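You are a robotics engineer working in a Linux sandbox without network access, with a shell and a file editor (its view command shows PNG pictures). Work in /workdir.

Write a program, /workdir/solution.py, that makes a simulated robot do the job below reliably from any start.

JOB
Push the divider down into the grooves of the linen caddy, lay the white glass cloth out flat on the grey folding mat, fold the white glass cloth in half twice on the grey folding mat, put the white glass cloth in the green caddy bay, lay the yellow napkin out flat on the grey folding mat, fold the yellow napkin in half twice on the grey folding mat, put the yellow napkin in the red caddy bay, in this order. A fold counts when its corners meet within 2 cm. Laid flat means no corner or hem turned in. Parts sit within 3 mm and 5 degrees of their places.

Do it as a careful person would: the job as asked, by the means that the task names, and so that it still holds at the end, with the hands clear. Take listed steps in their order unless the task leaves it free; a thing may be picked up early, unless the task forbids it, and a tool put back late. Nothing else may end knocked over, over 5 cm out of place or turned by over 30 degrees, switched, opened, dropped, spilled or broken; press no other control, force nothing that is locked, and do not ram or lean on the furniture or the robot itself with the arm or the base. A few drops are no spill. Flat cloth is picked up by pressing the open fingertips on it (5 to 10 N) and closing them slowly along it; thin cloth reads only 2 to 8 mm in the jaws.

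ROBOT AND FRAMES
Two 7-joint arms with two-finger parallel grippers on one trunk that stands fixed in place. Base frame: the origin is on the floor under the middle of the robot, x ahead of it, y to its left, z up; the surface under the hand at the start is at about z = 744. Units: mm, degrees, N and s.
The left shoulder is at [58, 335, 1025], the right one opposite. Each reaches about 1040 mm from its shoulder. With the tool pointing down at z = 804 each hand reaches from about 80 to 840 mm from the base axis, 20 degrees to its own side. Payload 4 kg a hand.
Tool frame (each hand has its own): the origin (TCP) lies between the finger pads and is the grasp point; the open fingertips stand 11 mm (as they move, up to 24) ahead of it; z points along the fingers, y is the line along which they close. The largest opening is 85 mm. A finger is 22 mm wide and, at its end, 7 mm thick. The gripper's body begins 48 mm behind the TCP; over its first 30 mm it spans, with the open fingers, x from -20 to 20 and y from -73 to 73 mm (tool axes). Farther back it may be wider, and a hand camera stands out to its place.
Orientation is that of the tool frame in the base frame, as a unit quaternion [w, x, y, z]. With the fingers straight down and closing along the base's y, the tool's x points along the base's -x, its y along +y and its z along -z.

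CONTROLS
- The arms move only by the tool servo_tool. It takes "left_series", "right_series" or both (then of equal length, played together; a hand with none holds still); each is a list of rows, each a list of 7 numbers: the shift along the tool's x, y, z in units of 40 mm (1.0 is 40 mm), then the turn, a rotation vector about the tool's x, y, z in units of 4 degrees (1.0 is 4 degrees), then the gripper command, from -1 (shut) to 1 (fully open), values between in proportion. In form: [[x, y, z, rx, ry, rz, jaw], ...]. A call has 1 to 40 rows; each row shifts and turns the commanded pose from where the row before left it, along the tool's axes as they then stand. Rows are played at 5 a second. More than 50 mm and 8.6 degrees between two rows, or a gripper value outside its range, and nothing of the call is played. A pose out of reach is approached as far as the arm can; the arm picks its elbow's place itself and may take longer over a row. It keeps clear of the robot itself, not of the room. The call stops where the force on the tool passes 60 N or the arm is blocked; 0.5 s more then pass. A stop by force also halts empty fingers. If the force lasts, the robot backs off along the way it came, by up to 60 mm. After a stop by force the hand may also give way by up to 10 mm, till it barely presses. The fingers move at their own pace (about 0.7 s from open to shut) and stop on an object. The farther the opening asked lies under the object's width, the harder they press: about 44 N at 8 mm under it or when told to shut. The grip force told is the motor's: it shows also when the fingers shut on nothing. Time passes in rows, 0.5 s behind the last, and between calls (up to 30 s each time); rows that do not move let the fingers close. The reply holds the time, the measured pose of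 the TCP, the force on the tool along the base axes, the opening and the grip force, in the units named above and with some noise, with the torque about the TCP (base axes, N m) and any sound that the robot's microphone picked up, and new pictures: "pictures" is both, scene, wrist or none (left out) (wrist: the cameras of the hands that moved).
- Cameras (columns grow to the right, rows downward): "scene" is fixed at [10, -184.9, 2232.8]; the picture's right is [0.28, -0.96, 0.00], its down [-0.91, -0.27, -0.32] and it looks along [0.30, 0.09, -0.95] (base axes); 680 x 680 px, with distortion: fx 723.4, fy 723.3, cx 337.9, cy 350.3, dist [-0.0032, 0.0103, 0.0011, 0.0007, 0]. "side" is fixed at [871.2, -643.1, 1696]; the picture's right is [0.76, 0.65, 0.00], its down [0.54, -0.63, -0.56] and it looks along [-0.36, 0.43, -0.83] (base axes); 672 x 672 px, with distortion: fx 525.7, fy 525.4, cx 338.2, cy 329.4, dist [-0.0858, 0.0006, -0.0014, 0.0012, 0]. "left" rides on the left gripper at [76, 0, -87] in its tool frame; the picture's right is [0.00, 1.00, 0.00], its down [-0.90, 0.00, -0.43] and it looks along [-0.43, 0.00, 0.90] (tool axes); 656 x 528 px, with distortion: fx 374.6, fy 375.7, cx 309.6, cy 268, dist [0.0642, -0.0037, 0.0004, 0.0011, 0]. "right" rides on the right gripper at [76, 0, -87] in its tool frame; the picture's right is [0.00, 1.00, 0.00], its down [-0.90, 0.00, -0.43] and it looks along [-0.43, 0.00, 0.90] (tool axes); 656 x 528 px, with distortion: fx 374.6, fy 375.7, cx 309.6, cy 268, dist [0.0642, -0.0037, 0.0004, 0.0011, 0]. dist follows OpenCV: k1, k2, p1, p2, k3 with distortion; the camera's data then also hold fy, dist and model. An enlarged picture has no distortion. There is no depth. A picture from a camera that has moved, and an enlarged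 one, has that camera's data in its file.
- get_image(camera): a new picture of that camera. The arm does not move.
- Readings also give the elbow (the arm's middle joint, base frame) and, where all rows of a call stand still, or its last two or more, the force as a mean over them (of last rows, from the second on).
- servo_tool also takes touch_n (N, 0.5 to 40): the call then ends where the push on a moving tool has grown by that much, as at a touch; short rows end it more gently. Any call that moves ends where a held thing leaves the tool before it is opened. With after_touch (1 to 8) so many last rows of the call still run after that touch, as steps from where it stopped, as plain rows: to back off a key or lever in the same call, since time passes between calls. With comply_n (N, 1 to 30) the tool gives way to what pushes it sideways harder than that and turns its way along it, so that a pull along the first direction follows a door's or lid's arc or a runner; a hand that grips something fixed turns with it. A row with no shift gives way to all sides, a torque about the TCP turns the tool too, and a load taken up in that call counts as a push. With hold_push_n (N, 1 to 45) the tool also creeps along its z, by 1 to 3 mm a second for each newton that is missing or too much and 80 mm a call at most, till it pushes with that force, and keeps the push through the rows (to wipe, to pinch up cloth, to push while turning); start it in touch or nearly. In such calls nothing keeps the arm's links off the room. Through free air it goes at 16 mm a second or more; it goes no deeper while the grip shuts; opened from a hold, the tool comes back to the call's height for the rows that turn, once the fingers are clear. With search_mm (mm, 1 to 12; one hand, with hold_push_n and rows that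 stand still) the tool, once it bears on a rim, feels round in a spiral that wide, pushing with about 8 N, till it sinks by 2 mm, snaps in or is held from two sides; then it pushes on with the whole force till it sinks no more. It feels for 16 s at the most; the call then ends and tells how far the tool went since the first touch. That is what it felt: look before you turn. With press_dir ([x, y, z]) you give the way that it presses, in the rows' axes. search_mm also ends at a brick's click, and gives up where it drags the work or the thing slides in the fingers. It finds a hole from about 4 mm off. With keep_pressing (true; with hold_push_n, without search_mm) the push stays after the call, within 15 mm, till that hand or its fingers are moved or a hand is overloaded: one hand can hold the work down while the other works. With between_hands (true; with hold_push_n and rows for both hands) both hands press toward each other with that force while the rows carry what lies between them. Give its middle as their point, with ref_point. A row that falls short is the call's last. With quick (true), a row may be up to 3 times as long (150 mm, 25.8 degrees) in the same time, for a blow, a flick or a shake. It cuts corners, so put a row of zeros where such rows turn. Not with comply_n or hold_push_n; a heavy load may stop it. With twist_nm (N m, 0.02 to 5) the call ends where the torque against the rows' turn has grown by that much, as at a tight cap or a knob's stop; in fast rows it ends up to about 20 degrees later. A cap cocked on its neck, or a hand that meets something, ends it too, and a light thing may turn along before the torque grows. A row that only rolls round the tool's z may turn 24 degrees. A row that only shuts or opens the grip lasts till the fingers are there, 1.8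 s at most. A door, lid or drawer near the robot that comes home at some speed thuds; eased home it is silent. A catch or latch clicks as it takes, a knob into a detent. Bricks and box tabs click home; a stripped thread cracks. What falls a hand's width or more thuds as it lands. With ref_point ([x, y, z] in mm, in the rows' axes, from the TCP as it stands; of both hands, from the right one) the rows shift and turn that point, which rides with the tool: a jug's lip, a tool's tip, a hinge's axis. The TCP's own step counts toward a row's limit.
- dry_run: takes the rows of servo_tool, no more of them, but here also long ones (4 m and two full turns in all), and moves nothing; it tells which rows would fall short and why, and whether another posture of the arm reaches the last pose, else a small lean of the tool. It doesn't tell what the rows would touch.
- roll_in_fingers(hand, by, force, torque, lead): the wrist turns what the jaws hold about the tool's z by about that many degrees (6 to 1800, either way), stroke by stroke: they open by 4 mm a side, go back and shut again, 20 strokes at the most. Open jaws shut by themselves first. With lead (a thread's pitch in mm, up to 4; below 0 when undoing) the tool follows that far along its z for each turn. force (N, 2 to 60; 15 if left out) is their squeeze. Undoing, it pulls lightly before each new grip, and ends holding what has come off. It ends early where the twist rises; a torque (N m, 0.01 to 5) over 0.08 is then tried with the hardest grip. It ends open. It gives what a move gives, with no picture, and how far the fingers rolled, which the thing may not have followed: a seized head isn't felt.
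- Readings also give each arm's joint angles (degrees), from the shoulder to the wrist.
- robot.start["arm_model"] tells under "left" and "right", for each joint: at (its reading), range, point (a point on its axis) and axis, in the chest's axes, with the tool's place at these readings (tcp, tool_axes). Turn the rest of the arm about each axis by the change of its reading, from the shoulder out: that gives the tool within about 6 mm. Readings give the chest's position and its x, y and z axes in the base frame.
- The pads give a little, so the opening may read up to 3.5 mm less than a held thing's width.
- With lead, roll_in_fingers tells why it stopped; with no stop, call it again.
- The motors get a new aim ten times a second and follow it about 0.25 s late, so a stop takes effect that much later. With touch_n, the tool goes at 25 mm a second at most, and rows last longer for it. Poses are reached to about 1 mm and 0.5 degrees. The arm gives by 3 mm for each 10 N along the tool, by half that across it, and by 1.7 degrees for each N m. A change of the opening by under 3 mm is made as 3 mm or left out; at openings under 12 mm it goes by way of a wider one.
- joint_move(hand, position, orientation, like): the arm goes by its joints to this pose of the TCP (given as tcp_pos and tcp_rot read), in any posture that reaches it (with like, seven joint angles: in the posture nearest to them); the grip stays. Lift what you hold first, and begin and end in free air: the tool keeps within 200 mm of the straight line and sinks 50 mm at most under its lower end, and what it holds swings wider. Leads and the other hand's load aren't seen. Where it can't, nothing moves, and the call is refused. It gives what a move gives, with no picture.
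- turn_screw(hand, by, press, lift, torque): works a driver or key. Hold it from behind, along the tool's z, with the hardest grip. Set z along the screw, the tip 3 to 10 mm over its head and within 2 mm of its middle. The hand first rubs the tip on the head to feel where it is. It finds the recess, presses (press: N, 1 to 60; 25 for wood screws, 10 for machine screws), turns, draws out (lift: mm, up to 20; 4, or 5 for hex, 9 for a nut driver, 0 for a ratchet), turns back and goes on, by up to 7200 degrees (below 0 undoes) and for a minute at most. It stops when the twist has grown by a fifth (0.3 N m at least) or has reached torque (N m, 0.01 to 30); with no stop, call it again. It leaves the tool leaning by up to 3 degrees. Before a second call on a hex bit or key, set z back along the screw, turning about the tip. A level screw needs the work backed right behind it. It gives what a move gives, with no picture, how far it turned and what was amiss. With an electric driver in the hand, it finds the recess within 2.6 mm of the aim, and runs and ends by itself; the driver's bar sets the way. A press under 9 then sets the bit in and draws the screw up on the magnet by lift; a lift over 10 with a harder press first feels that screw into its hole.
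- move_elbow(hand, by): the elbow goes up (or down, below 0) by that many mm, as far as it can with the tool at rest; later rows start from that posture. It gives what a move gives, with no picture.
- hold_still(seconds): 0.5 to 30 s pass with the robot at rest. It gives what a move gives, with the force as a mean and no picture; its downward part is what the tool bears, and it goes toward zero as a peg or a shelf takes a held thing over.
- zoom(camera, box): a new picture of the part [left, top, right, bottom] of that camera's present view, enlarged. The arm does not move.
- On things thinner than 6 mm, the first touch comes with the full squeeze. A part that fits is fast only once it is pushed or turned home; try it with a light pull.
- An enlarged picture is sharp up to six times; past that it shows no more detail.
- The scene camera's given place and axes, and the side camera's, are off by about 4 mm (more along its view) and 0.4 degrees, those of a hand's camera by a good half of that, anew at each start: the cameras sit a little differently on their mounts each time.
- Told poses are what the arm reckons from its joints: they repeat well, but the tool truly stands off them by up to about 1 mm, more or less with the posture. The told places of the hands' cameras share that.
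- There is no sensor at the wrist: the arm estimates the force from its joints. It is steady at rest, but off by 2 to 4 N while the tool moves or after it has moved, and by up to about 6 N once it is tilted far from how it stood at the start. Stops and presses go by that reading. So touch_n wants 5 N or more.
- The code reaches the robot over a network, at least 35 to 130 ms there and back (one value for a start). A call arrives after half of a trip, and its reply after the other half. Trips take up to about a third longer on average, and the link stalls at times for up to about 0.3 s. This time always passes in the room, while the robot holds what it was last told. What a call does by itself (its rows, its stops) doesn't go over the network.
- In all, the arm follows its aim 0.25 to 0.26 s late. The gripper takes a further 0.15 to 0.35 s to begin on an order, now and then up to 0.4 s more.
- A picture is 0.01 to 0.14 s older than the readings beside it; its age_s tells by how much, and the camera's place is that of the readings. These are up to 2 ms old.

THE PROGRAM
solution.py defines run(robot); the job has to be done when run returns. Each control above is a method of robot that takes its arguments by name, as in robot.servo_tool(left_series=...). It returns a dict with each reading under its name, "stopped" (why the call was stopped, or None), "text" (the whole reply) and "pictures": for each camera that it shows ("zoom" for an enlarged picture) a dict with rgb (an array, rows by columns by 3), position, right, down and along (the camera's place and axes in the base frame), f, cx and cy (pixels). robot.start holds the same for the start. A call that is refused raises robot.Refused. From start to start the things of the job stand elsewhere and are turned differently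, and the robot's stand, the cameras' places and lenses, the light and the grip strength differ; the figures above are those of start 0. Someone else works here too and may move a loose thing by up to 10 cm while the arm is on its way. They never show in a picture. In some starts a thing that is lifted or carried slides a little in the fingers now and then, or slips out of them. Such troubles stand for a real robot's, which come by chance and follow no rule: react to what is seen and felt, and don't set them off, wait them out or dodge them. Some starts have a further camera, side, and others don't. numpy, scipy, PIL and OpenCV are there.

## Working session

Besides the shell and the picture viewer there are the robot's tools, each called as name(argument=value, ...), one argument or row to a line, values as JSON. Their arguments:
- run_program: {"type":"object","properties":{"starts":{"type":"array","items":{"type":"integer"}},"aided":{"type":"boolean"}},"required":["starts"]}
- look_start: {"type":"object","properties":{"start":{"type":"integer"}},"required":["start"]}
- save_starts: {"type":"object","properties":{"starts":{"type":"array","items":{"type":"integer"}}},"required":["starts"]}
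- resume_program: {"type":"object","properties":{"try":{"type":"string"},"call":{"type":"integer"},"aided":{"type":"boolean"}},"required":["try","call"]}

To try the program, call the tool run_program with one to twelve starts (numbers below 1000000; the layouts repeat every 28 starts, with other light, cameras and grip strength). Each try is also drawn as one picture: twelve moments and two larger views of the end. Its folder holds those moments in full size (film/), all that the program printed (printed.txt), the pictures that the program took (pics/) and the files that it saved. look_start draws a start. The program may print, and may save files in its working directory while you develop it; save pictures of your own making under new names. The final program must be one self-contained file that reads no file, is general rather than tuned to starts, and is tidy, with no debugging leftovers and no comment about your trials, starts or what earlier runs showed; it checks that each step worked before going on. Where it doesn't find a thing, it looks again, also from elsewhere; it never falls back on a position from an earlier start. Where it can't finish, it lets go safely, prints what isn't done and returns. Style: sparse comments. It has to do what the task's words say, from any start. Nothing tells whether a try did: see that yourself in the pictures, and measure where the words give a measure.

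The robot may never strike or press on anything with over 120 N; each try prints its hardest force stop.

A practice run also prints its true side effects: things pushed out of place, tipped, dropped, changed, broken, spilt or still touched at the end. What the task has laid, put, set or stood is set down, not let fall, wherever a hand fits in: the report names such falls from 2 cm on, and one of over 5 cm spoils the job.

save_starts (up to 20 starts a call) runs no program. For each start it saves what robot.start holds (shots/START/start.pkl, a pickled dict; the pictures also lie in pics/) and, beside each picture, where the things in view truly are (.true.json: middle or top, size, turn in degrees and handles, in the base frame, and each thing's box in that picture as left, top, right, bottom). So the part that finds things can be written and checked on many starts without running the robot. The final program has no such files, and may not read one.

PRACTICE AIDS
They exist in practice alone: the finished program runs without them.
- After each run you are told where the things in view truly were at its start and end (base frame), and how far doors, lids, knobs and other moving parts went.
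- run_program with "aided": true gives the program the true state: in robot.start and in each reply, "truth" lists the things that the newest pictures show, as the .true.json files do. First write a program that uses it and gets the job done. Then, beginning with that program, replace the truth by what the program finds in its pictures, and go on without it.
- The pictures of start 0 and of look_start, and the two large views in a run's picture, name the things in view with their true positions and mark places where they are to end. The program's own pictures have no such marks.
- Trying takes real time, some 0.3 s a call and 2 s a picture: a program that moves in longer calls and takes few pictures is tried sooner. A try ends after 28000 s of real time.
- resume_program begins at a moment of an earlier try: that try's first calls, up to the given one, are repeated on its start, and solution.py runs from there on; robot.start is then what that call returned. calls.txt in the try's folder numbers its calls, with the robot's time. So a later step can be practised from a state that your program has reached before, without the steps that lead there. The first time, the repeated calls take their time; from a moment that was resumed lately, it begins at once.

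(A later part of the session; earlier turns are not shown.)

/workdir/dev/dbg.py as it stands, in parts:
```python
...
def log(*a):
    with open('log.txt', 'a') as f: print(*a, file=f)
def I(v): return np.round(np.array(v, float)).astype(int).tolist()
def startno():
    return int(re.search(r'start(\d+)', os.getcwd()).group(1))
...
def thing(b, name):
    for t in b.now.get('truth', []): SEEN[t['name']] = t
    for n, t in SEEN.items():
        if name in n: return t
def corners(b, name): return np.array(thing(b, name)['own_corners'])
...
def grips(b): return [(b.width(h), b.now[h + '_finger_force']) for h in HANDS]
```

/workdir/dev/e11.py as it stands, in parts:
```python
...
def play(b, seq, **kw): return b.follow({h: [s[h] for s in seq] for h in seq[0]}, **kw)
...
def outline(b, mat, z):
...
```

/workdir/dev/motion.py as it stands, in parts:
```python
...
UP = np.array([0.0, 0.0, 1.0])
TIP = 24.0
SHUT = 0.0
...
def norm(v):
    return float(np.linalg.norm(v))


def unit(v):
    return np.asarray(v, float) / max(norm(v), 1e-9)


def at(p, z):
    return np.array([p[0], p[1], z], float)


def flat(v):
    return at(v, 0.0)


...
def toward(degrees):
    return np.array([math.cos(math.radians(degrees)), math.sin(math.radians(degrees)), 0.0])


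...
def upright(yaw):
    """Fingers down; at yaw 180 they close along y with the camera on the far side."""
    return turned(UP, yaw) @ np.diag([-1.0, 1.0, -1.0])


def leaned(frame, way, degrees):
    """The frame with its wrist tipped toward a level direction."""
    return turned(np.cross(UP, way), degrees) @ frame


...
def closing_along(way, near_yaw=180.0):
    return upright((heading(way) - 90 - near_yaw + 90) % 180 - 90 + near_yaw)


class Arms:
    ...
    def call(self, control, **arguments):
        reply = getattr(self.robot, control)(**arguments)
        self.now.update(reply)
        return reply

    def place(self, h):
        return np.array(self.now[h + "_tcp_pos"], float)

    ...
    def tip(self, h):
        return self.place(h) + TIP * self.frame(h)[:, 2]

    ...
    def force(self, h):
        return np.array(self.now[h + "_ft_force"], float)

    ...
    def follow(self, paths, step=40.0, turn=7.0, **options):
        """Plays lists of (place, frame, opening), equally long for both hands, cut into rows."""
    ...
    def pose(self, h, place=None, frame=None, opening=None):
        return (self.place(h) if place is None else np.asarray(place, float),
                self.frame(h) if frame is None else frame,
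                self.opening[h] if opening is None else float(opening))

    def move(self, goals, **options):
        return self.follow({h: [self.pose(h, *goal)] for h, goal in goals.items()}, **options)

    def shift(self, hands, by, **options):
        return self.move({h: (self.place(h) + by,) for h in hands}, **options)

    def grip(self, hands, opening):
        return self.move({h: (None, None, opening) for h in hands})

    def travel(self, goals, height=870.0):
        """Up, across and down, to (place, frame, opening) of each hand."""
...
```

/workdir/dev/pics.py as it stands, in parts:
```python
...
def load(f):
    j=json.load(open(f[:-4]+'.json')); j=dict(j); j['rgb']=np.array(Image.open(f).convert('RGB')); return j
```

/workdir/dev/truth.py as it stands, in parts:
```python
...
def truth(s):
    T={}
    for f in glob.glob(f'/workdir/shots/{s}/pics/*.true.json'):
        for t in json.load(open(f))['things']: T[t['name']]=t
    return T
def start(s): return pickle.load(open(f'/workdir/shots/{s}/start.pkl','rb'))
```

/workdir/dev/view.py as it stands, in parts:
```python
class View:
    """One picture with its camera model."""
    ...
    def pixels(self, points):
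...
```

```bash
cd /workdir; cat dev/motion.py dev/view.py dev/dbg.py
```

```text
import math

import cv2
import numpy as np
from scipy import ndimage, optimize
from scipy.spatial.transform import Rotation

HANDS = ("left", "right")
SIDE = {"left": 1.0, "right": -1.0}
UP = np.array([0.0, 0.0, 1.0])
TIP = 24.0
SHUT = 0.0


class Trouble(Exception):
    pass


def norm(v):
    return float(np.linalg.norm(v))


def unit(v):
    return np.asarray(v, float) / max(norm(v), 1e-9)


def at(p, z):
    return np.array([p[0], p[1], z], float)


def flat(v):
    return at(v, 0.0)


def heading(v):
    return math.degrees(math.atan2(v[1], v[0]))


def toward(degrees):
    return np.array([math.cos(math.radians(degrees)), math.sin(math.radians(degrees)), 0.0])


def turned(axis, degrees):
    return Rotation.from_rotvec(unit(axis) * math.radians(degrees)).as_matrix()


def upright(yaw):
    """Fingers down; at yaw 180 they close along y with the camera on the far side."""
    return turned(UP, yaw) @ np.diag([-1.0, 1.0, -1.0])


def leaned(frame, way, degrees):
    """The frame with its wrist tipped toward a level direction."""
    return turned(np.cross(UP, way), degrees) @ frame


def split(frame, h):
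    """Lean (a rotation vector) and yaw, in the span that this arm's last joint covers."""
    back = -frame[:, 2]
    lean = unit(np.cross(UP, back)) * math.acos(np.clip(back[2], -1, 1))
    level = Rotation.from_rotvec(-lean).as_matrix() @ frame
    seam = SIDE[h] * 40
    return lean, (heading(-level[:, 0]) - seam) % 360 + seam


def blend(a, b, t, h):
    (lean_a, yaw_a), (lean_b, yaw_b) = split(a, h), split(b, h)
    lean = Rotation.from_rotvec(lean_a + (lean_b - lean_a) * t).as_matrix()
    return lean @ upright(yaw_a + (yaw_b - yaw_a) * t)


def angle_between(a, b):
    return math.degrees(Rotation.from_matrix(a.T @ b).magnitude())


def closing_along(way, near_yaw=180.0):
    return upright((heading(way) - 90 - near_yaw + 90) % 180 - 90 + near_yaw)


class Arms:
    def __init__(self, robot):
        self.robot = robot
        self.now = dict(robot.start)
        self.opening = {h: 85.0 for h in HANDS}
        chest = np.array(robot.start["chest position"], float)
        self.shoulder, self.span, self.hand_length = {}, {}, {}
        for h in HANDS:
            model = robot.start["arm_model"][h]
            points = np.array(model["point"], float)
            self.shoulder[h] = chest + points[1]
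            self.span[h] = norm(points[3] - points[1]) + norm(points[5] - points[3])
            self.hand_length[h] = norm(model["tcp"] - points[5])

    def call(self, control, **arguments):
        reply = getattr(self.robot, control)(**arguments)
        self.now.update(reply)
        return reply

    def place(self, h):
        return np.array(self.now[h + "_tcp_pos"], float)

    def frame(self, h):
        w, x, y, z = self.now[h + "_tcp_rot"]
        return Rotation.from_quat([x, y, z, w]).as_matrix()

    def tip(self, h):
        return self.place(h) + TIP * self.frame(h)[:, 2]

    def width(self, h):
        return self.now[h + "_width"]

    def force(self, h):
        return np.array(self.now[h + "_ft_force"], float)

    def spare_reach(self, h, place, frame):
        wrist = place - self.hand_length[h] * frame[:, 2]
        return self.span[h] - 12 - norm(wrist - self.shoulder[h])

    def rows(self, h, poses):
        p, f = self.place(h), self.frame(h)
        rows = []
        for q, g, opening in poses:
            turn = Rotation.from_matrix(f.T @ g).as_rotvec(degrees=True)
            rows.append([*map(float, f.T @ (q - p) / 40), *map(float, turn / 4), opening / 42.5 - 1])
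            p, f = q, g
        return rows

    def follow(self, paths, step=40.0, turn=7.0, **options):
        """Plays lists of (place, frame, opening), equally long for both hands, cut into rows."""
        last = {h: (self.place(h), self.frame(h)) for h in paths}
        poses = {h: [] for h in paths}
        for i in range(len(next(iter(paths.values())))):
            count = 1
            for h, path in paths.items():
                (p, f), (q, g, _) = last[h], path[i]
                swing = sum(angle_between(blend(f, g, t, h), blend(f, g, t + 0.5, h)) for t in (0, 0.5))
                count = max(count, math.ceil(norm(q - p) / step), math.ceil(swing / turn))
            for h, path in paths.items():
                (p, f), (q, g, opening) = last[h], path[i]
                poses[h] += [(p + (q - p) * k / count, blend(f, g, k / count, h), opening)
                             for k in range(1, count + 1)]
                last[h] = q, g
        total = len(next(iter(poses.values())))
        for i in range(0, total, 40):
            series = {h + "_series": self.rows(h, poses[h][i:i + 40]) for h in poses}
            reply = self.call("servo_tool", **series, **options)
            for h in poses:
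                self.opening[h] = poses[h][i:i + 40][-1][2]
            if reply["stopped"]:
                break
        return reply

    def pose(self, h, place=None, frame=None, opening=None):
        return (self.place(h) if place is None else np.asarray(place, float),
                self.frame(h) if frame is None else frame,
                self.opening[h] if opening is None else float(opening))

    def move(self, goals, **options):
        return self.follow({h: [self.pose(h, *goal)] for h, goal in goals.items()}, **options)

    def shift(self, hands, by, **options):
        return self.move({h: (self.place(h) + by,) for h in hands}, **options)

    def grip(self, hands, opening):
        return self.move({h: (None, None, opening) for h in hands})

    def travel(self, goals, height=870.0):
        """Up, across and down, to (place, frame, opening) of each hand."""
        paths = {}
        for h, goal in goals.items():
            q, g, opening = self.pose(h, *goal)
            p = self.place(h)
            paths[h] = [self.pose(h, at(p, max(p[2], height))),
                        (at(q, max(q[2], height)), g, opening), (q, g, opening)]
        return self.follow(paths)

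    def unwind(self):
        for h in HANDS:
            x, y, z, w = Rotation.from_matrix(upright(180)).as_quat()
            self.call("joint_move", hand=h, position=[430.0, SIDE[h] * 330, 1020.0],
                      orientation=[float(v) for v in (w, x, y, z)], like=[-25, 15, -30, 95, 8, 72, -10])


class View:
    """One picture with its camera model."""

    def __init__(self, picture):
        self.rgb = np.asarray(picture["rgb"])
        self.eye = np.array(picture["position"], float)
        self.axes = np.array([picture["right"], picture["down"], picture["along"]], float)
        self.f = np.array([picture["f"], picture.get("fy", picture["f"])], float)
        self.centre = np.array([picture["cx"], picture["cy"]], float)
        self.dist = np.array(picture.get("dist", [0] * 5), float)

    def pixels(self, points):
        q = (np.asarray(points, float) - self.eye) @ self.axes.T
        depth = np.maximum(q[..., 2], 1e-3)
        x, y = np.clip(q[..., 0] / depth, -1.5, 1.5), np.clip(q[..., 1] / depth, -1.5, 1.5)
        k1, k2, p1, p2, k3 = self.dist
        r = x * x + y * y
        gain = 1 + r * (k1 + r * (k2 + r * k3))
        u = x * gain + 2 * p1 * x * y + p2 * (r + 2 * x * x)
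        v = y * gain + 2 * p2 * x * y + p1 * (r + 2 * y * y)
        return np.stack([u, v], -1) * self.f + self.centre

    def rays(self, pixels):
        matrix = np.array([[self.f[0], 0, self.centre[0]], [0, self.f[1], self.centre[1]], [0, 0, 1]])
        q = cv2.undistortPoints(np.asarray(pixels, float).reshape(-1, 1, 2), matrix, self.dist)[:, 0]
        return np.c_[q, np.ones(len(q))] @ self.axes

    def on_level(self, pixels, z):
        rays = self.rays(pixels)
        return self.eye + rays * ((z - self.eye[2]) / rays[:, 2:])

    def sample(self, image, points, outside=0):
        p = self.pixels(points).astype(np.float32)
        return cv2.remap(image, p[..., 0], p[..., 1], cv2.INTER_LINEAR, borderValue=outside)


def grid(middle, half, z, step=1.0):
    """Points on a level; rows run along x, columns along y."""
    x, y = (middle[i] + np.arange(-half[i], half[i] + step / 2, step) for i in (0, 1))
    return np.stack(np.broadcast_arrays(x[:, None], y[None, :], float(z)), -1)

import os, re, time
T0 = time.time()
def log(*a):
    with open('log.txt', 'a') as f: print(*a, file=f)
def I(v): return np.round(np.array(v, float)).astype(int).tolist()
def startno():
    return int(re.search(r'start(\d+)', os.getcwd()).group(1))
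SEEN = {}
def thing(b, name):
    for t in b.now.get('truth', []): SEEN[t['name']] = t
    for n, t in SEEN.items():
        if name in n: return t
def corners(b, name): return np.array(thing(b, name)['own_corners'])
def state(b, name, tag=''):
    t = thing(b, name); log(tag, I(t['own_corners']), t['top_z'], t['lies_open'], 't', b.now['clock'])
def grips(b): return [(b.width(h), b.now[h + '_finger_force']) for h in HANDS]
```

```bash
cd /workdir; cat dev/e11.py; cat dev/truth.py dev/mont.py dev/pm.py dev/pics.py
```

```text
X = np.array([1., 0, 0]); Y = np.array([0, 1., 0])
def pinch(b, spec, z, w=44, F=8, k=0.0, yaws=None):
    # spec: hand -> (centre, dir); k=.5 keeps the finger on the +dir side in place
    goals = {}
    for h, (p, d) in spec.items():
        f = closing_along(d, (yaws or {}).get(h, 180))
        goals[h] = (at(p, z + TIP - (w / 85) ** 2.5 * 13), f, w)
    b.travel({h: (g[0] + UP * 25, g[1], w) for h, g in goals.items()}, 830)
    b.move({h: (g[0] + UP * 2, g[1]) for h, g in goals.items()})
    err = [I(b.place(h) - goals[h][0]) for h in spec]
    b.follow({h: [b.pose(h)] * 4 for h in spec}, hold_push_n=F)
    ws = np.linspace(w, 13, max(2, round((w - 13) / 7.5)) + 1)[1:]
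    rise = lambda x: UP * 13 * ((w / 85) ** 2.5 - (x / 85) ** 2.5)
    b.follow({h: [(b.place(h) + spec[h][1] * k * (w - x) + rise(x), b.frame(h), x) for x in ws] for h in spec}, hold_push_n=F)
    b.grip(spec, SHUT)
    log('  pinch', err if np.abs(err).max() > 4 else '', [(b.width(h), b.now[h + '_finger_force'], round(b.tip(h)[2])) for h in spec], thing(b, 'white')['top_z'])

def both(m, u, sep, lean, opening=SHUT):
    f = leaned(closing_along(u), -np.cross(u, UP), lean)
    return {h: (m + SIDE[h] * u * sep / 2 - TIP * f[:, 2], f, opening) for h in HANDS}
def play(b, seq, **kw): return b.follow({h: [s[h] for s in seq] for h in seq[0]}, **kw)
def sides(C): return [round(norm(C[i] - C[(i + 1) % 4])) for i in range(4)]

def lay(b, name, mat, L, W, how):
    for attempt in range(3):
        C = corners(b, name)
        spec = {}
        for h, c, o, f in (('left', C[0], C[1], C[3]), ('right', C[1], C[0], C[2])):
            u, v = unit(flat(o - c)), unit(flat(f - c))
            spec[h] = (c + v * 14 + u * 27, u)
        pinch(b, spec, 743, k=.5)
        r = b.shift(HANDS, np.array([8, 0, 40.]), step=15)
        if min(b.width(h) for h in HANDS) > 1 and not r['stopped']: break
        b.shift(HANDS, np.array([-8, 0, -33.])); b.grip(HANDS, 40); b.shift(HANDS, UP * 40)
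    else:
        return False
    sep = W - 2 * 49 + 14
    m0 = (b.tip('left') + b.tip('right')) / 2; u0 = unit(flat(b.tip('left') - b.tip('right'))); v0 = np.cross(u0, UP)
    top = 745 + L + 5
    xn = mat[0] - L / 2 + 10; xf = mat[0] + 160
    r = play(b, [both(at(m0 + v0 * 100, 745 + 190), u0, sep, 10), both(at(m0 + v0 * 150, top), u0, sep, 20), both(np.array([xf, mat[1], top]), Y, sep, 20)], step=30)
    r = play(b, [both(np.array([xf, mat[1], 745 + L - 35]), Y, sep, 20), both(np.array([xf - 70, mat[1], 745 + L - 75]), Y, sep, 15), both(np.array([xn + 30, mat[1], 745 + 25]), Y, sep, 5), both(np.array([xn, mat[1], 745 + 6]), Y, sep, 0)], step=20)
    if how == 0:
        b.move({h: (b.place(h) + SIDE[h] * Y * 25 + UP * 2, None, 50) for h in HANDS}, step=8)
        b.move({h: (b.place(h) + SIDE[h] * Y * 25 + UP * 25,) for h in HANDS})
    else:
        b.shift(HANDS, -UP * 3)
        b.follow({h: [b.pose(h)] * 3 for h in HANDS}, hold_push_n=4)
        b.follow({h: [(b.place(h) + SIDE[h] * Y * x / 2, b.frame(h), x) for x in (14, 22, 30, 38, 46, 52, 52)] for h in HANDS}, hold_push_n=4)
        if how == 2: b.move({h: (b.place(h) + SIDE[h] * Y * 15,) for h in HANDS}, step=5, hold_push_n=4)
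        b.shift(HANDS, UP * 35)
    C = corners(b, name)
    log('LAY', how, 'sides', sides(C), I(C[0] - mat), I(C[1] - mat), thing(b, name)['top_z'])
    return True

def smooth(b, name):
    C = corners(b, name); u = unit(flat(C[3] - C[2])); v = np.cross(u, UP)
    P = dict(left=C[0] - u * 7 + v * 12, right=C[1] + u * 7 + v * 12)
    b.travel({h: (at(P[h], 770 + TIP), closing_along(u), SHUT) for h in HANDS}, 810)
    b.move({h: (at(P[h], 748 + TIP),) for h in HANDS})
    b.follow({h: [b.pose(h)] * 3 for h in HANDS}, hold_push_n=4)
    m = (C[2] + C[3]) / 2
    b.move({h: (b.place(h) + u * (SIDE[h] * 184 - (C[i] - m) @ u),) for i, h in enumerate(HANDS)}, step=6, hold_push_n=4)
    b.shift(HANDS, UP * 35)
    C = corners(b, name); log('SMOOTH sides', sides(C), thing(b, name)['top_z'])

def look(b, mat):
    b.travel({'left': (np.array([mat[0] - 50, mat[1] + 330, 950]), upright(180)), 'right': (np.array([mat[0] - 30, mat[1], 1040]), leaned(upright(180), toward(180), 8), 85)})
    b.call('get_image', camera='right')


def pair(m, u, sep, splay=0, way=None, lean=0, opening=SHUT, twist=0):
    out = {}
    for h in HANDS:
        o = SIDE[h] * u
        f = leaned(upright(heading(o) + 180 + twist), o, splay)
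        if lean: f = leaned(f, way, lean)
        out[h] = (m + o * sep / 2 - TIP * f[:, 2], f, opening)
    return out

def pinch2(b, m, u, sep, splay, w, F, twist=0):
    drop = lambda x: 13 * (x / 85) ** 2.5
    b.travel(pair(m + UP * 25, u, sep + 30, splay, opening=w, twist=twist), 830)
    play(b, [pair(m + UP * 20, u, sep, splay, opening=w, twist=twist), pair(m + UP * (2 - drop(w)), u, sep, splay, opening=w, twist=twist)])
    b.follow({h: [b.pose(h)] * 4 for h in HANDS}, hold_push_n=F)
    ws = np.linspace(w, 13, max(2, round((w - 13) / 7.5)) + 1)[1:]
    b.follow({h: [(b.place(h) + UP * (drop(w) - drop(x)), b.frame(h), x) for x in ws] for h in HANDS}, hold_push_n=F)
    b.grip(HANDS, SHUT)
    log('  pinch', [(b.width(h), b.now[h + '_finger_force'], round(b.tip(h)[2])) for h in HANDS], thing(b, 'white')['top_z'])

def drape(b, m0, u0, sep, splay, hang, land, u, v, length, floor=745):
    r = play(b, [pair(at(m0, floor + hang + 25), u0, sep, splay)], step=20)
    r = play(b, [pair(at(land - v * 35, floor + hang + 30), u, sep, splay)], step=20, turn=4)
    state(b, 'white', ' hang'); log('   ', grips(b), r['stopped'])
    r = play(b, [pair(at(land + v * 25, floor + hang - 20), u, sep, splay), pair(at(land + v * (length - 45), floor + 28), u, sep, splay), pair(at(land + v * (length - 15), floor + 10), u, sep, splay)], step=15)
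    state(b, 'white', ' down'); log('   ', grips(b), r['stopped'], [I(b.tip(h)) for h in HANDS])
    b.move({h: (b.place(h) + v * 15, None, 32) for h in HANDS}, step=5)
    b.shift(HANDS, v * 30, step=10)
    b.shift(HANDS, UP * 50)

def outline(b, mat, z):
    view = View(b.now['pictures']['right']); G = grid(mat, (170, 210), z)
    im = view.sample(view.rgb, G).astype(float)
    g = ndimage.gaussian_filter(np.log(im[..., 0] + 2), 1)
    seen = ndimage.binary_erosion(im.sum(-1) > 0, iterations=4)
    t = np.percentile(g[seen], 30) + 0.38
    lab, n = ndimage.label(ndimage.binary_opening(g > t, iterations=4))
    m = ndimage.binary_fill_holes(lab == 1 + np.argmax(np.bincount(lab.ravel())[1:]))
    return G[m]

def fold1(b, name, mat, L, W, w, phi):
    C = corners(b, name); u = unit(flat(C[3] - C[2]))
    P = dict(left=C[3] + unit(flat(C[0] - C[3])) * L / 2 - u * 19, right=C[2] + unit(flat(C[1] - C[2])) * L / 2 + u * 19)
    m = at((P['left'] + P['right']) / 2, 746); u = unit(flat(P['left'] - P['right'])); sep = norm(flat(P['left'] - P['right']))
    pinch2(b, m, u, sep, 0, w, 8)
    u1 = toward(90 + phi); v = np.cross(u1, UP)
    drape(b, m, u, sep, 0, L / 2 - w / 2, mat - X * 15 - v * 88, u1, v, L / 2 + 10)
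    C = corners(b, name)
    log('FOLD1', w, 'gaps', I(C[3] - C[0]), I(C[2] - C[1]), 'sides', sides(C), thing(b, name)['top_z'], thing(b, name)['lies_open'])

def fold2(b, name, mat, L, W, w, F, splay, inset, twist):
    C = corners(b, name); v = unit(flat(C[1] + C[2] - C[0] - C[3])); u = np.cross(UP, v)
    Q = outline(b, mat, 750); c = C.mean(0)
    t = (Q[abs((Q - c) @ v) < 15] - c) @ u; lo, hi = t.min(), t.max()
    log('  edge beyond corners', round(-lo))
    lo += inset; hi -= 16
    m = at(c + u * (lo + hi) / 2, 750); sep = hi - lo
    log('  strip', round(hi - lo), I(m))
    pinch2(b, m, u, sep, splay, w, F, twist)
    drape(b, m, u, sep, splay, W / 2 - w / 2, at(m, 0) - v * 140, u, v, W / 2 + 10)
    C = corners(b, name)
    log('FOLD2', w, F, splay, inset, twist, 'gaps(a,b,z)', I((C - C.mean(0)) @ np.array([-v, -u, UP]).T), round(max(norm(p - q) for p in C for q in C)), thing(b, name)['top_z'], thing(b, name)['lies_open'])
    return v

def carry(b, name, mat, v, lean, height):
    Q = outline(b, mat, 756); u = np.cross(UP, v); c = Q.mean(0)
    front = Q[(Q - c) @ v > 45]; t = (front - c) @ u; c = c + u * (t.min() + t.max()) / 2
    nose = c + v * ((Q[abs((Q - c) @ u) < 11] - c) @ v).max()
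    w = 50
    f = leaned(closing_along(v), v, lean); y = f[:, 1] * np.sign(f[:, 1] @ v)
    def hand(tip, opening):
        return (tip - y * opening / 2 - (TIP - 13 * (opening / 85) ** 2.5) * f[:, 2], f, opening)
    low = 745 + 7 * math.sin(math.radians(lean))
    b.travel({'right': hand(at(nose + v * 25, low + 40), w)})
    r = play(b, [{'right': hand(at(nose + v * 22, low + 1), w)}, {'right': hand(at(nose + v * (8 - lean / 4), low + 1), w)}], step=8, pictures='wrist')
    play(b, [{'right': hand(at(nose + v * (8 - lean / 4 - (50 - x) * (0.5 - lean / 110)), low + 1), x)} for x in (42, 34, 26, 18, 12)])
    b.grip(['right'], SHUT); log('  grip', grips(b)[1], I(b.force('right')))
    bay = thing(b, 'green'); B = np.array(bay['top']); d = toward(thing(b, 'linen')['yaw'])
    d = d * np.sign(d @ v)
    def over(p, way, a):
        g = leaned(closing_along(way), way, a); return {'right': (p - TIP * g[:, 2], g, SHUT)}
    t0 = b.tip('right')
    seq = [over(at(t0 + v * 40, 745 + height * 0.7), v, lean), over(at(B - d * 190, 745 + height), d, lean / 2)]
    r = play(b, seq, step=15, pictures='wrist'); state(b, name, ' drag'); log('   ', grips(b)[1], r['stopped'])
    seq = [over(at(B - d * (60 if height > 150 else 40), 745 + height), d, lean / 2), over(at(B + d * 70, 790), d, 15), over(at(B + d * 78, 772), d, 15)]
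    r = play(b, seq, step=15); state(b, name, ' in'); log('   ', grips(b)[1], r['stopped'])
    b.move({'right': (b.place('right') - d * 6 + UP * 5, None, 30)}, step=3)
    b.shift(['right'], UP * 60)
    C = corners(b, name)
    log('CARRY', lean, height, 'gaps', I(C - C[1]), round(max(norm(p - q) for p in C for q in C)), thing(b, name)['top_z'], thing(b, name)['lies_open'])
    b.move({'right': (at(B - X * 30, 930), upright(180), 85)}, pictures='wrist')

def run(robot):
    b = Arms(robot); k = startno() // 28 % 6
    mat = np.array(thing(b, 'mat')['top'])
    b.unwind()
    if not lay(b, 'white', mat, 280, 360, 1): return
    fold1(b, 'white', mat, 280, 360, 46, 18)
    look(b, mat)
    v = fold2(b, 'white', mat, 280, 360, 48, 10, 4, [13, 23, 34][k % 3], [0, -14][k // 3])
    look(b, mat)
import json,glob,pickle
def truth(s):
    T={}
    for f in glob.glob(f'/workdir/shots/{s}/pics/*.true.json'):
        for t in json.load(open(f))['things']: T[t['name']]=t
    return T
def start(s): return pickle.load(open(f'/workdir/shots/{s}/start.pkl','rb'))
import sys,glob
from PIL import Image, ImageDraw
def mont(files,out,cols=3,w=None):
    ims=[Image.open(f).convert('RGB') for f in files]
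    w=w or max(i.width for i in ims)
    ims=[i.resize((w,int(i.height*w/i.width)),Image.LANCZOS) for i in ims]
    h=max(i.height for i in ims); rows=(len(ims)+cols-1)//cols
    W=Image.new('RGB',(cols*w,rows*h))
    for k,(i,f) in enumerate(zip(ims,files)):
        ImageDraw.Draw(i).text((3,3),'/'.join(f.split('/')[-3::2]) if '/pics/' in f else '/'.join(f.split('/')[-2:]),fill=(0,255,255))
        W.paste(i,((k%cols)*w,(k//cols)*h))
    W.save(out)
if __name__=='__main__':
    mont(sys.argv[3:],'/workdir/pics/m.png',int(sys.argv[1]),int(sys.argv[2]))
# pm.py RUN COLS WIDTH start:idx,idx ... (idx into the sorted list of non-initial pictures)
import sys,glob
sys.path.insert(0,'/workdir/dev')
from mont import mont
run,cols,w=sys.argv[1],int(sys.argv[2]),int(sys.argv[3]); files=[]
for a in sys.argv[4:]:
    s,ix=a.split(':')
    fs=[f for f in sorted(glob.glob(f'/workdir/runs/{run}_start{s}/pics/*.png')) if '/000_' not in f]
    files+=[fs[int(i)] for i in ix.split(',') if -len(fs)<=int(i)<len(fs)] if ix else fs
mont(files,'/workdir/pics/m.png',cols,w)
import json, numpy as np
from PIL import Image
def load(f):
    j=json.load(open(f[:-4]+'.json')); j=dict(j); j['rgb']=np.array(Image.open(f).convert('RGB')); return j
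```

```bash
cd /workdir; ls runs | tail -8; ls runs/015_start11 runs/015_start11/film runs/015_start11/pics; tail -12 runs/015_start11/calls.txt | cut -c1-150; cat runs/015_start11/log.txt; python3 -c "
import sys; sys.path.insert(0,'dev')
from truth import *
import numpy as np
T=truth(11)
for k,v in T.items(): print(k, {a:b for a,b in v.items() if a not in ('name','box')})
s=start(11); print(list(s['pictures']))
print([i for i in range(28) if 'side' in start(i)['pictures']])
"
```

```text
014_start67
014_start95
015_start11
015_start123
015_start151
015_start39
015_start67
015_start95
runs/015_start11:
calls.txt
film
film.png
log.txt
pics
printed.txt
solution.py

runs/015_start11/film:
00_0s.png
01_17s.png
02_23s.png
03_39s.png
04_44s.png
05_63s.png
06_72s.png
07_86s.png
08_92s.png
09_103s.png
10_109s.png
11_118s.png

runs/015_start11/pics:
000_left.json
000_left.png
000_right.json
000_right.png
000_scene.json
000_scene.png
000_side.json
000_side.png
037_right.json
037_right.png
056_right.json
056_right.png
29 87.3 s servo_tool
30 88.8 s servo_tool
31 91.5 s servo_tool
32 97.1 s servo_tool
33 99.6 s servo_tool
34 103.4 s servo_tool
35 108.0 s servo_tool
36 109.5 s servo_tool
37 110.9 s servo_tool
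38 111.9 s servo_tool
39 117.9 s servo_tool
40 118.0 s get_image
  pinch  [(5.1, 4.8, 742), (3.2, 6.3, 741)] 755.0
LAY 1 sides [338, 274, 361, 276] [-146, 161, 1] [-142, -177, 2] 759.0
  pinch [(2.7, 5.5, 746), (2.7, 12.3, 746)] 763.0
 hang [[296, 45, 771], [395, -293, 770], [412, -302, 769], [301, 40, 773]] 907.0 0.12 t 67.8
    [(2.7, 5.0), (2.7, 11.9)] None
 down [[343, 60, 747], [452, -276, 747], [460, -287, 745], [352, 55, 745]] 771.0 0.5 t 71.8
    [(2.7, 4.5), (2.7, 12.0)] None [[466, 68, 755], [563, -228, 755]]
FOLD1 46 gaps [6, -6, -2] [7, -12, -2] sides [354, 14, 360, 9] 761.0 0.53
  edge beyond corners 14
  strip 110 [456, -95, 750]
  pinch [(4.3, 26.8, 746), (4.3, 8.6, 747)] 776.0
 hang [[344, 84, 770], [348, 53, 778], [345, 55, 761], [348, 84, 770]] 948.0 0.1 t 103.4
    [(1.9, 26.8), (3.5, 6.6)] None
 down [[368, 15, 747], [369, -14, 745], [367, 11, 745], [376, 7, 747]] 775.0 0.24 t 108.0
    [(1.9, 27.2), (3.5, 6.6)] None [[519, -111, 757], [414, -144, 754]]
FOLD2 48 10 4 13 0 gaps(a,b,z) [[1, 8, 0], [-15, 4, 0], [10, -2, 0], [4, -10, 2]] 26 775.0 0.27
linen caddy {'centre': [528.0, -486.0, 761.0], 'size': [236.0, 406.0, 42.0], 'yaw': -80.0, 'tilt': 0, 'foot_top_z': [740.0, 782.0]}
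divider {'centre': [715.0, -19.0, 781.0], 'size': [218.0, 8.0, 70.0], 'yaw': -75.0, 'tilt': 0, 'foot_top_z': [746.0, 816.0]}
white glass cloth {'centre': [453.0, 321.0, 741.0], 'corners': [[297.0, 499.0, 741.0], [320.0, 139.0, 741.0], [600.0, 148.0, 741.0], [576.0, 509.0, 741.0]], 'top_z': 743.0, 'own_corners': [[297.0, 499.0, 741.0], [320.0, 139.0, 741.0], [600.0, 148.0, 741.0], [576.0, 509.0, 741.0]], 'lies_open': 1.0}
grey folding mat {'top': [485.0, -95.0, 744.0], 'size': [430.0, 350.0], 'yaw': -90.0}
green caddy bay {'top': [429.0, -503.0, 747.0], 'size': [214.0, 186.0], 'yaw': -80.0}
yellow napkin {'centre': [661.0, 326.0, 740.0], 'corners': [[495.0, 192.0, 741.0], [798.0, 166.0, 741.0], [817.0, 468.0, 742.0], [515.0, 493.0, 741.0]], 'top_z': 742.0, 'own_corners': [[515.0, 493.0, 741.0], [495.0, 192.0, 741.0], [798.0, 166.0, 741.0], [817.0, 468.0, 742.0]], 'lies_open': 1.0}
red caddy bay {'top': [626.0, -469.0, 747.0], 'size': [214.0, 186.0], 'yaw': -80.0}
slotted rest {'centre': [715.0, -19.0, 752.0], 'size': [100.0, 60.0, 24.0], 'yaw': -75.0, 'tilt': 0, 'foot_top_z': [740.0, 764.0]}
['scene', 'right', 'left', 'side']
[0, 1, 2, 3, 4, 5, 6, 7, 8, 9, 10, 11, 12, 13, 14, 15, 16, 17, 18, 19, 20, 21, 22, 23, 24, 25, 26, 27]
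```

View /workdir/runs/015_start11/pics/056_right.png

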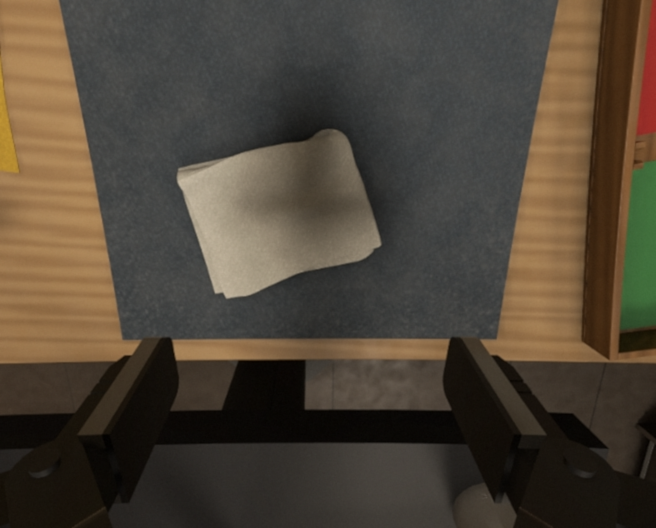

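View /workdir/runs/015_start11/film/11_118s.png

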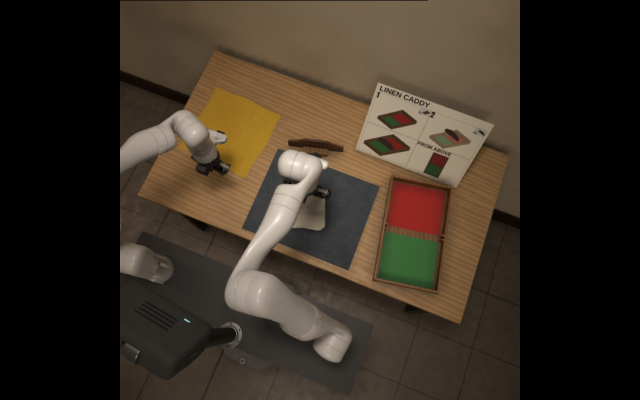

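```bash
cd /workdir; cat >> dev/dbg.py <<'EOF'
def variant():
    import fcntl, json
    with open('/workdir/dev/queue.txt', 'r+') as f:
        fcntl.flock(f, fcntl.LOCK_EX); L = f.read().splitlines(); f.seek(0); f.truncate(); f.write('\n'.join(L[1:]))
    log('VARIANT', L[0]); return eval('dict(' + L[0] + ')')
def resumed(robot):
    if 'arm_model' not in robot.start:
        import pickle; s = pickle.load(open('/workdir/shots/0/start.pkl', 'rb'))
        for k in ('arm_model', 'chest position'): robot.start.setdefault(k, s[k])
    return Arms(robot)
def peek(b, p, half=170, cam='side'):
    import json
    v = View(json.load(open(f'/workdir/shots/{startno() % 28}/pics/000_{cam}.json')) | {'rgb': 0})
    c = v.pixels(np.array(p, float)); r = half * v.f[0] / norm(p - v.eye)
    b.call('zoom', camera=cam, box=[int(max(0, c[0] - r)), int(max(0, c[1] - r)), int(min(670, c[0] + r)), int(min(670, c[1] + r))])
def aim(b, h, target, way, dist=260, down=40):
    # point the wrist camera at target from direction `way` (level, from target to camera)
    d = -(unit(way) * math.cos(math.radians(down)) + UP * math.sin(math.radians(down)))
    right = unit(np.cross(d, UP)); dn = np.cross(d, right)
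    cam = np.array([[0, 1, 0], [-.9, 0, -.43], [-.43, 0, .9]]); cam /= np.linalg.norm(cam, axis=1)[:, None]
    F = np.array([right, dn, d]).T @ cam
    u, _, vt = np.linalg.svd(F); F = u @ vt
    return (np.array(target) - d * dist - F @ np.array([76, 0, -87.]), F, 85)
EOF
sed -n '1,/^def carry/p' dev/e11.py | sed '$d' > dev/e12.py
cat >> dev/e12.py <<'EOF'
def spread(b, name, tag):
    C = corners(b, name); t = thing(b, name)
    log(tag, 'spread', round(max(norm(p - q) for p in C for q in C)), I(C - C.mean(0)), 'at', I(C.mean(0)), t['top_z'], t['lies_open'])

def edge_grip(b, h, edge, out, inside=30, outside=8, roll=0, F=8, z=745, keep=1.0):
    # rear finger presses `inside` mm in, front finger slides on the mat
    w = inside + outside
    f = leaned(closing_along(out), out, roll); y = f[:, 1] * np.sign(f[:, 1] @ out)
    drop = lambda x: TIP - 13 * (x / 85) ** 2.5
    mid = at(edge + out * (outside - inside) / 2, z + 3 + w / 2 * abs(math.sin(math.radians(roll))))
    p = mid - drop(w) * f[:, 2]
    b.travel({h: (p + UP * 30, f, w)}, 830); b.move({h: (p + UP * 2,)})
    b.follow({h: [b.pose(h)] * 4}, hold_push_n=F)
    ws = np.linspace(w, 13, max(2, round((w - 13) / 6)) + 1)[1:]
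    p = b.place(h); s = math.sin(math.radians(roll))
    b.follow({h: [(p - flat(y) * (w - x) * (keep - .5) - UP * (w - x) / 2 * s - (drop(x) - drop(w)) * f[:, 2], f, x) for x in ws]}, hold_push_n=F)
    b.grip([h], SHUT)
    log('  grip', grips(b)[1], I(b.tip(h)), I(b.force(h)))

def run(robot):
    b = resumed(robot); V = variant(); name = 'white'
    mat = np.array([485., -95, 744]); B = np.array([429., -503, 747]); d = toward(-80)
    v = toward(-72); u = np.cross(UP, v)
    Q = outline(b, mat, 756); c = Q.mean(0)
    front = Q[(Q - c) @ v > 45]; t = (front - c) @ u; c = c + u * (t.min() + t.max()) / 2
    nose = c + v * ((Q[abs((Q - c) @ u) < 11] - c) @ v).max()
    spread(b, name, 'start')
    b.move({'right': (at(nose, 900), upright(180)), 'left': aim(b, 'left', at(nose, 800), toward(60), 330, 35)})
    edge_grip(b, 'right', nose, v, V['inside'], 8, V['roll'], keep=V.get('keep', 1))
    spread(b, name, 'gripped'); b.call('get_image', camera='left')
    def over(p, way, a=0):
        g = leaned(closing_along(way), way, a); return {'right': (p - TIP * g[:, 2], g, SHUT)}
    t0 = b.tip('right'); H = V['H']
    play(b, [over(at(t0, 745 + 70), v, V['roll'])], step=15); spread(b, name, 'lifted'); b.call('get_image', camera='left')
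    if H < 150:
        play(b, [over(at(B - d * 170, 745 + H), d)], step=15); spread(b, name, 'drag'); b.call('get_image', camera='left')
        play(b, [over(at(B - d * 40, 745 + H), d), over(at(B + d * 65, 785), d), over(at(B + d * 80, 762), d)], step=15)
    else:
        play(b, [over(at(t0, 745 + H), v)], step=15); spread(b, name, 'hang'); b.call('get_image', camera='left')
        s = V['s']
        play(b, [over(at(t0, 745 + H + 40), v), over(at(B - s * d * 95, 745 + H + 40), d), over(at(B - s * d * 90, 745 + 185), d), over(at(B - s * d * 60, 745 + 150), d), over(at(B + s * d * 60, 785), d), over(at(B + s * d * 80, 762), d)], step=15)
        d = d * s
    spread(b, name, 'in'); log('   ', grips(b)[1]); peek(b, B)
    b.move({'right': (b.place('right') + d * 6 + UP * 2, None, 26)}, step=3)
    b.shift(['right'], UP * 60)
    spread(b, name, 'END')
    b.move({'right': (at(B - X * 20, 930), upright(180), 85)}, pictures='wrist')
EOF
cat dev/motion.py dev/view.py dev/dbg.py dev/e12.py > solution.py
printf 'inside=30,roll=8,H=65\ninside=30,roll=8,H=225,s=-1\n' > dev/queue.txt
```

```text
(no output)
```

resume_program(
  try="015_start11",
  call=40,
  aided=true,
)

```text
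start 11: the program ran to its end; ended at 146 s after 16 calls; force stops 0; side effects: none; picture: runs/016_start11/film.png
truly, at the start (base frame, mm): linen caddy middle [528.0, -486.0, 761.0], turned -80.0 degrees; divider middle [715.0, -19.0, 781.0], turned -75.0 degrees; white glass cloth middle [453.0, 321.0, 741.0], its own corners [[297.0, 499.0, 741.0], [320.0, 139.0, 741.0], [600.0, 148.0, 741.0], [576.0, 509.0, 741.0]], 100% lying open; grey folding mat top [485.0, -95.0, 744.0], turned -90.0 degrees; green caddy bay top [429.0, -503.0, 747.0], turned -80.0 degrees; yellow napkin middle [661.0, 326.0, 740.0], its own corners [[515.0, 493.0, 741.0], [495.0, 192.0, 741.0], [798.0, 166.0, 741.0], [817.0, 468.0, 742.0]], 100% lying open; red caddy bay top [626.0, -469.0, 747.0], turned -80.0 degrees; slotted rest middle [715.0, -19.0, 752.0], turned -75.0 degrees
truly, at the end (base frame, mm): linen caddy middle [528.0, -486.0, 761.0], turned -80.0 degrees; divider middle [715.0, -19.0, 781.0], turned -75.0 degrees; white glass cloth middle [444.0, -538.0, 760.0], its own corners [[361.0, -522.0, 758.0], [435.0, -426.0, 756.0], [358.0, -520.0, 757.0], [379.0, -515.0, 763.0]], 22% lying open; grey folding mat top [485.0, -95.0, 744.0], turned -90.0 degrees; green caddy bay top [429.0, -504.0, 747.0], turned -80.0 degrees; yellow napkin middle [661.0, 326.0, 740.0], its own corners [[515.0, 493.0, 741.0], [495.0, 191.0, 741.0], [798.0, 166.0, 741.0], [817.0, 468.0, 742.0]], 100% lying open; red caddy bay top [626.0, -469.0, 747.0], turned -80.0 degrees; slotted rest middle [715.0, -19.0, 752.0], turned -75.0 degrees
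```

resume_program(
  try="015_start11",
  call=40,
  aided=true,
)

```text
start 11: the program ran to its end; ended at 154 s after 17 calls; force stops 0; side effects: none; picture: runs/017_start11/film.png
truly, at the start (base frame, mm): linen caddy middle [528.0, -486.0, 761.0], turned -80.0 degrees; divider middle [715.0, -19.0, 781.0], turned -75.0 degrees; white glass cloth middle [453.0, 321.0, 741.0], its own corners [[297.0, 499.0, 741.0], [320.0, 139.0, 741.0], [600.0, 148.0, 741.0], [576.0, 509.0, 741.0]], 100% lying open; grey folding mat top [485.0, -95.0, 744.0], turned -90.0 degrees; green caddy bay top [429.0, -503.0, 747.0], turned -80.0 degrees; yellow napkin middle [661.0, 326.0, 740.0], its own corners [[515.0, 493.0, 741.0], [495.0, 192.0, 741.0], [798.0, 166.0, 741.0], [817.0, 468.0, 742.0]], 100% lying open; red caddy bay top [626.0, -469.0, 747.0], turned -80.0 degrees; slotted rest middle [715.0, -19.0, 752.0], turned -75.0 degrees
truly, at the end (base frame, mm): linen caddy middle [527.0, -484.0, 761.0], turned -81.0 degrees; divider middle [715.0, -19.0, 781.0], turned -75.0 degrees; white glass cloth middle [431.0, -458.0, 760.0], its own corners [[349.0, -459.0, 748.0], [516.0, -527.0, 748.0], [345.0, -497.0, 748.0], [376.0, -477.0, 748.0]], 24% lying open; grey folding mat top [485.0, -95.0, 744.0], turned -90.0 degrees; green caddy bay top [429.0, -500.0, 747.0], turned -81.0 degrees; yellow napkin middle [661.0, 326.0, 740.0], its own corners [[515.0, 493.0, 741.0], [495.0, 191.0, 741.0], [798.0, 166.0, 741.0], [817.0, 468.0, 742.0]], 100% lying open; red caddy bay top [626.0, -468.0, 747.0], turned -81.0 degrees; slotted rest middle [715.0, -19.0, 752.0], turned -75.0 degrees
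```

```bash
cd /workdir; ls runs | tail -3; for d in $(ls runs | tail -2); do cat runs/$d/log.txt; done
```

```text
015_start95
016_start11
017_start11
VARIANT inside=30,roll=8,H=65
start spread 26 [[-8, -2, 0], [0, -16, 0], [-2, 10, 0], [8, 6, 2]] at [370, 0, 746] 775.0 0.27
  grip (4.9, 27.2) [450, -62, 749] [1, 0, 5]
gripped spread 25 [[-6, -5, 0], [0, -14, -1], [-3, 11, -1], [10, 7, 1]] at [370, -1, 746] 779.0 0.24
lifted spread 28 [[-3, -13, 1], [-4, 15, -2], [-5, -3, -1], [12, 2, 1]] at [374, -31, 747] 832.0 0.2
drag spread 185 [[-36, -39, 0], [86, 100, 4], [-34, -30, -4], [-15, -30, -1]] at [361, -256, 749] 832.0 0.19
in spread 120 [[-22, -26, 0], [51, 69, -4], [-25, -23, -2], [-4, -20, 6]] at [384, -493, 758] 809.0 0.21
    (4.9, 26.9)
END spread 122 [[-22, -26, 0], [52, 70, -2], [-25, -24, -2], [-4, -19, 4]] at [383, -496, 758] 809.0 0.22
VARIANT inside=30,roll=8,H=225,s=-1
start spread 26 [[-8, -2, 0], [0, -16, 0], [-2, 10, 0], [8, 6, 2]] at [370, 0, 746] 775.0 0.27
  grip (4.9, 26.8) [451, -62, 750] [0, -2, 7]
gripped spread 26 [[-8, -5, 0], [0, -14, -1], [-2, 12, -1], [10, 7, 1]] at [370, -2, 746] 779.0 0.25
lifted spread 28 [[-4, -13, 2], [-2, 15, -2], [-6, -3, -2], [12, 1, 2]] at [372, -31, 747] 832.0 0.2
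hang spread 165 [[-30, -17, 34], [72, 38, -82], [-30, -15, 22], [-12, -6, 26]] at [408, -46, 862] 990.0 0.13
in spread 180 [[-48, 31, 0], [119, -36, 0], [-51, -8, 0], [-21, 12, 0]] at [397, -492, 748] 796.0 0.23
    (4.3, 26.6)
END spread 180 [[-48, 31, 0], [120, -37, 0], [-52, -7, 0], [-20, 13, 0]] at [396, -490, 748] 797.0 0.24
```

```bash
cd /workdir; ls -l --time-style=full-iso runs/016_start11 runs/016_start11/pics runs/017_start11 runs/017_start11/pics | awk '{print $7,$9}' | grep -v json; python3 dev/mont.py 4 480 $(ls runs/016_start11/pics/*.png | grep -v /000_ | tail -5) $(ls runs/017_start11/pics/*.png | grep -v /000_ | tail -3)
```

```text
 
 
00:00:00.000000000 calls.txt
01:05:52.678770336 film
00:00:00.000000000 film.png
01:05:32.239229431 log.txt
01:05:35.495600227 pics
00:56:10.818670465 printed.txt
00:56:10.287307796 solution.py
 
 
 
00:00:00.000000000 057_right.png
00:00:00.000000000 065_left.png
00:00:00.000000000 068_left.png
00:00:00.000000000 070_left.png
00:00:00.000000000 073_zoom.png
00:00:00.000000000 076_right.png
 
 
 
00:00:00.000000000 calls.txt
01:10:34.410780633 film
00:00:00.000000000 film.png
01:10:15.104701191 log.txt
01:10:18.420609794 pics
01:06:11.705733229 printed.txt
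01:06:11.173618381 solution.py
 
 
 
00:00:00.000000000 058_right.png
00:00:00.000000000 066_left.png
00:00:00.000000000 069_left.png
00:00:00.000000000 071_left.png
00:00:00.000000000 075_zoom.png
00:00:00.000000000 078_right.png
```

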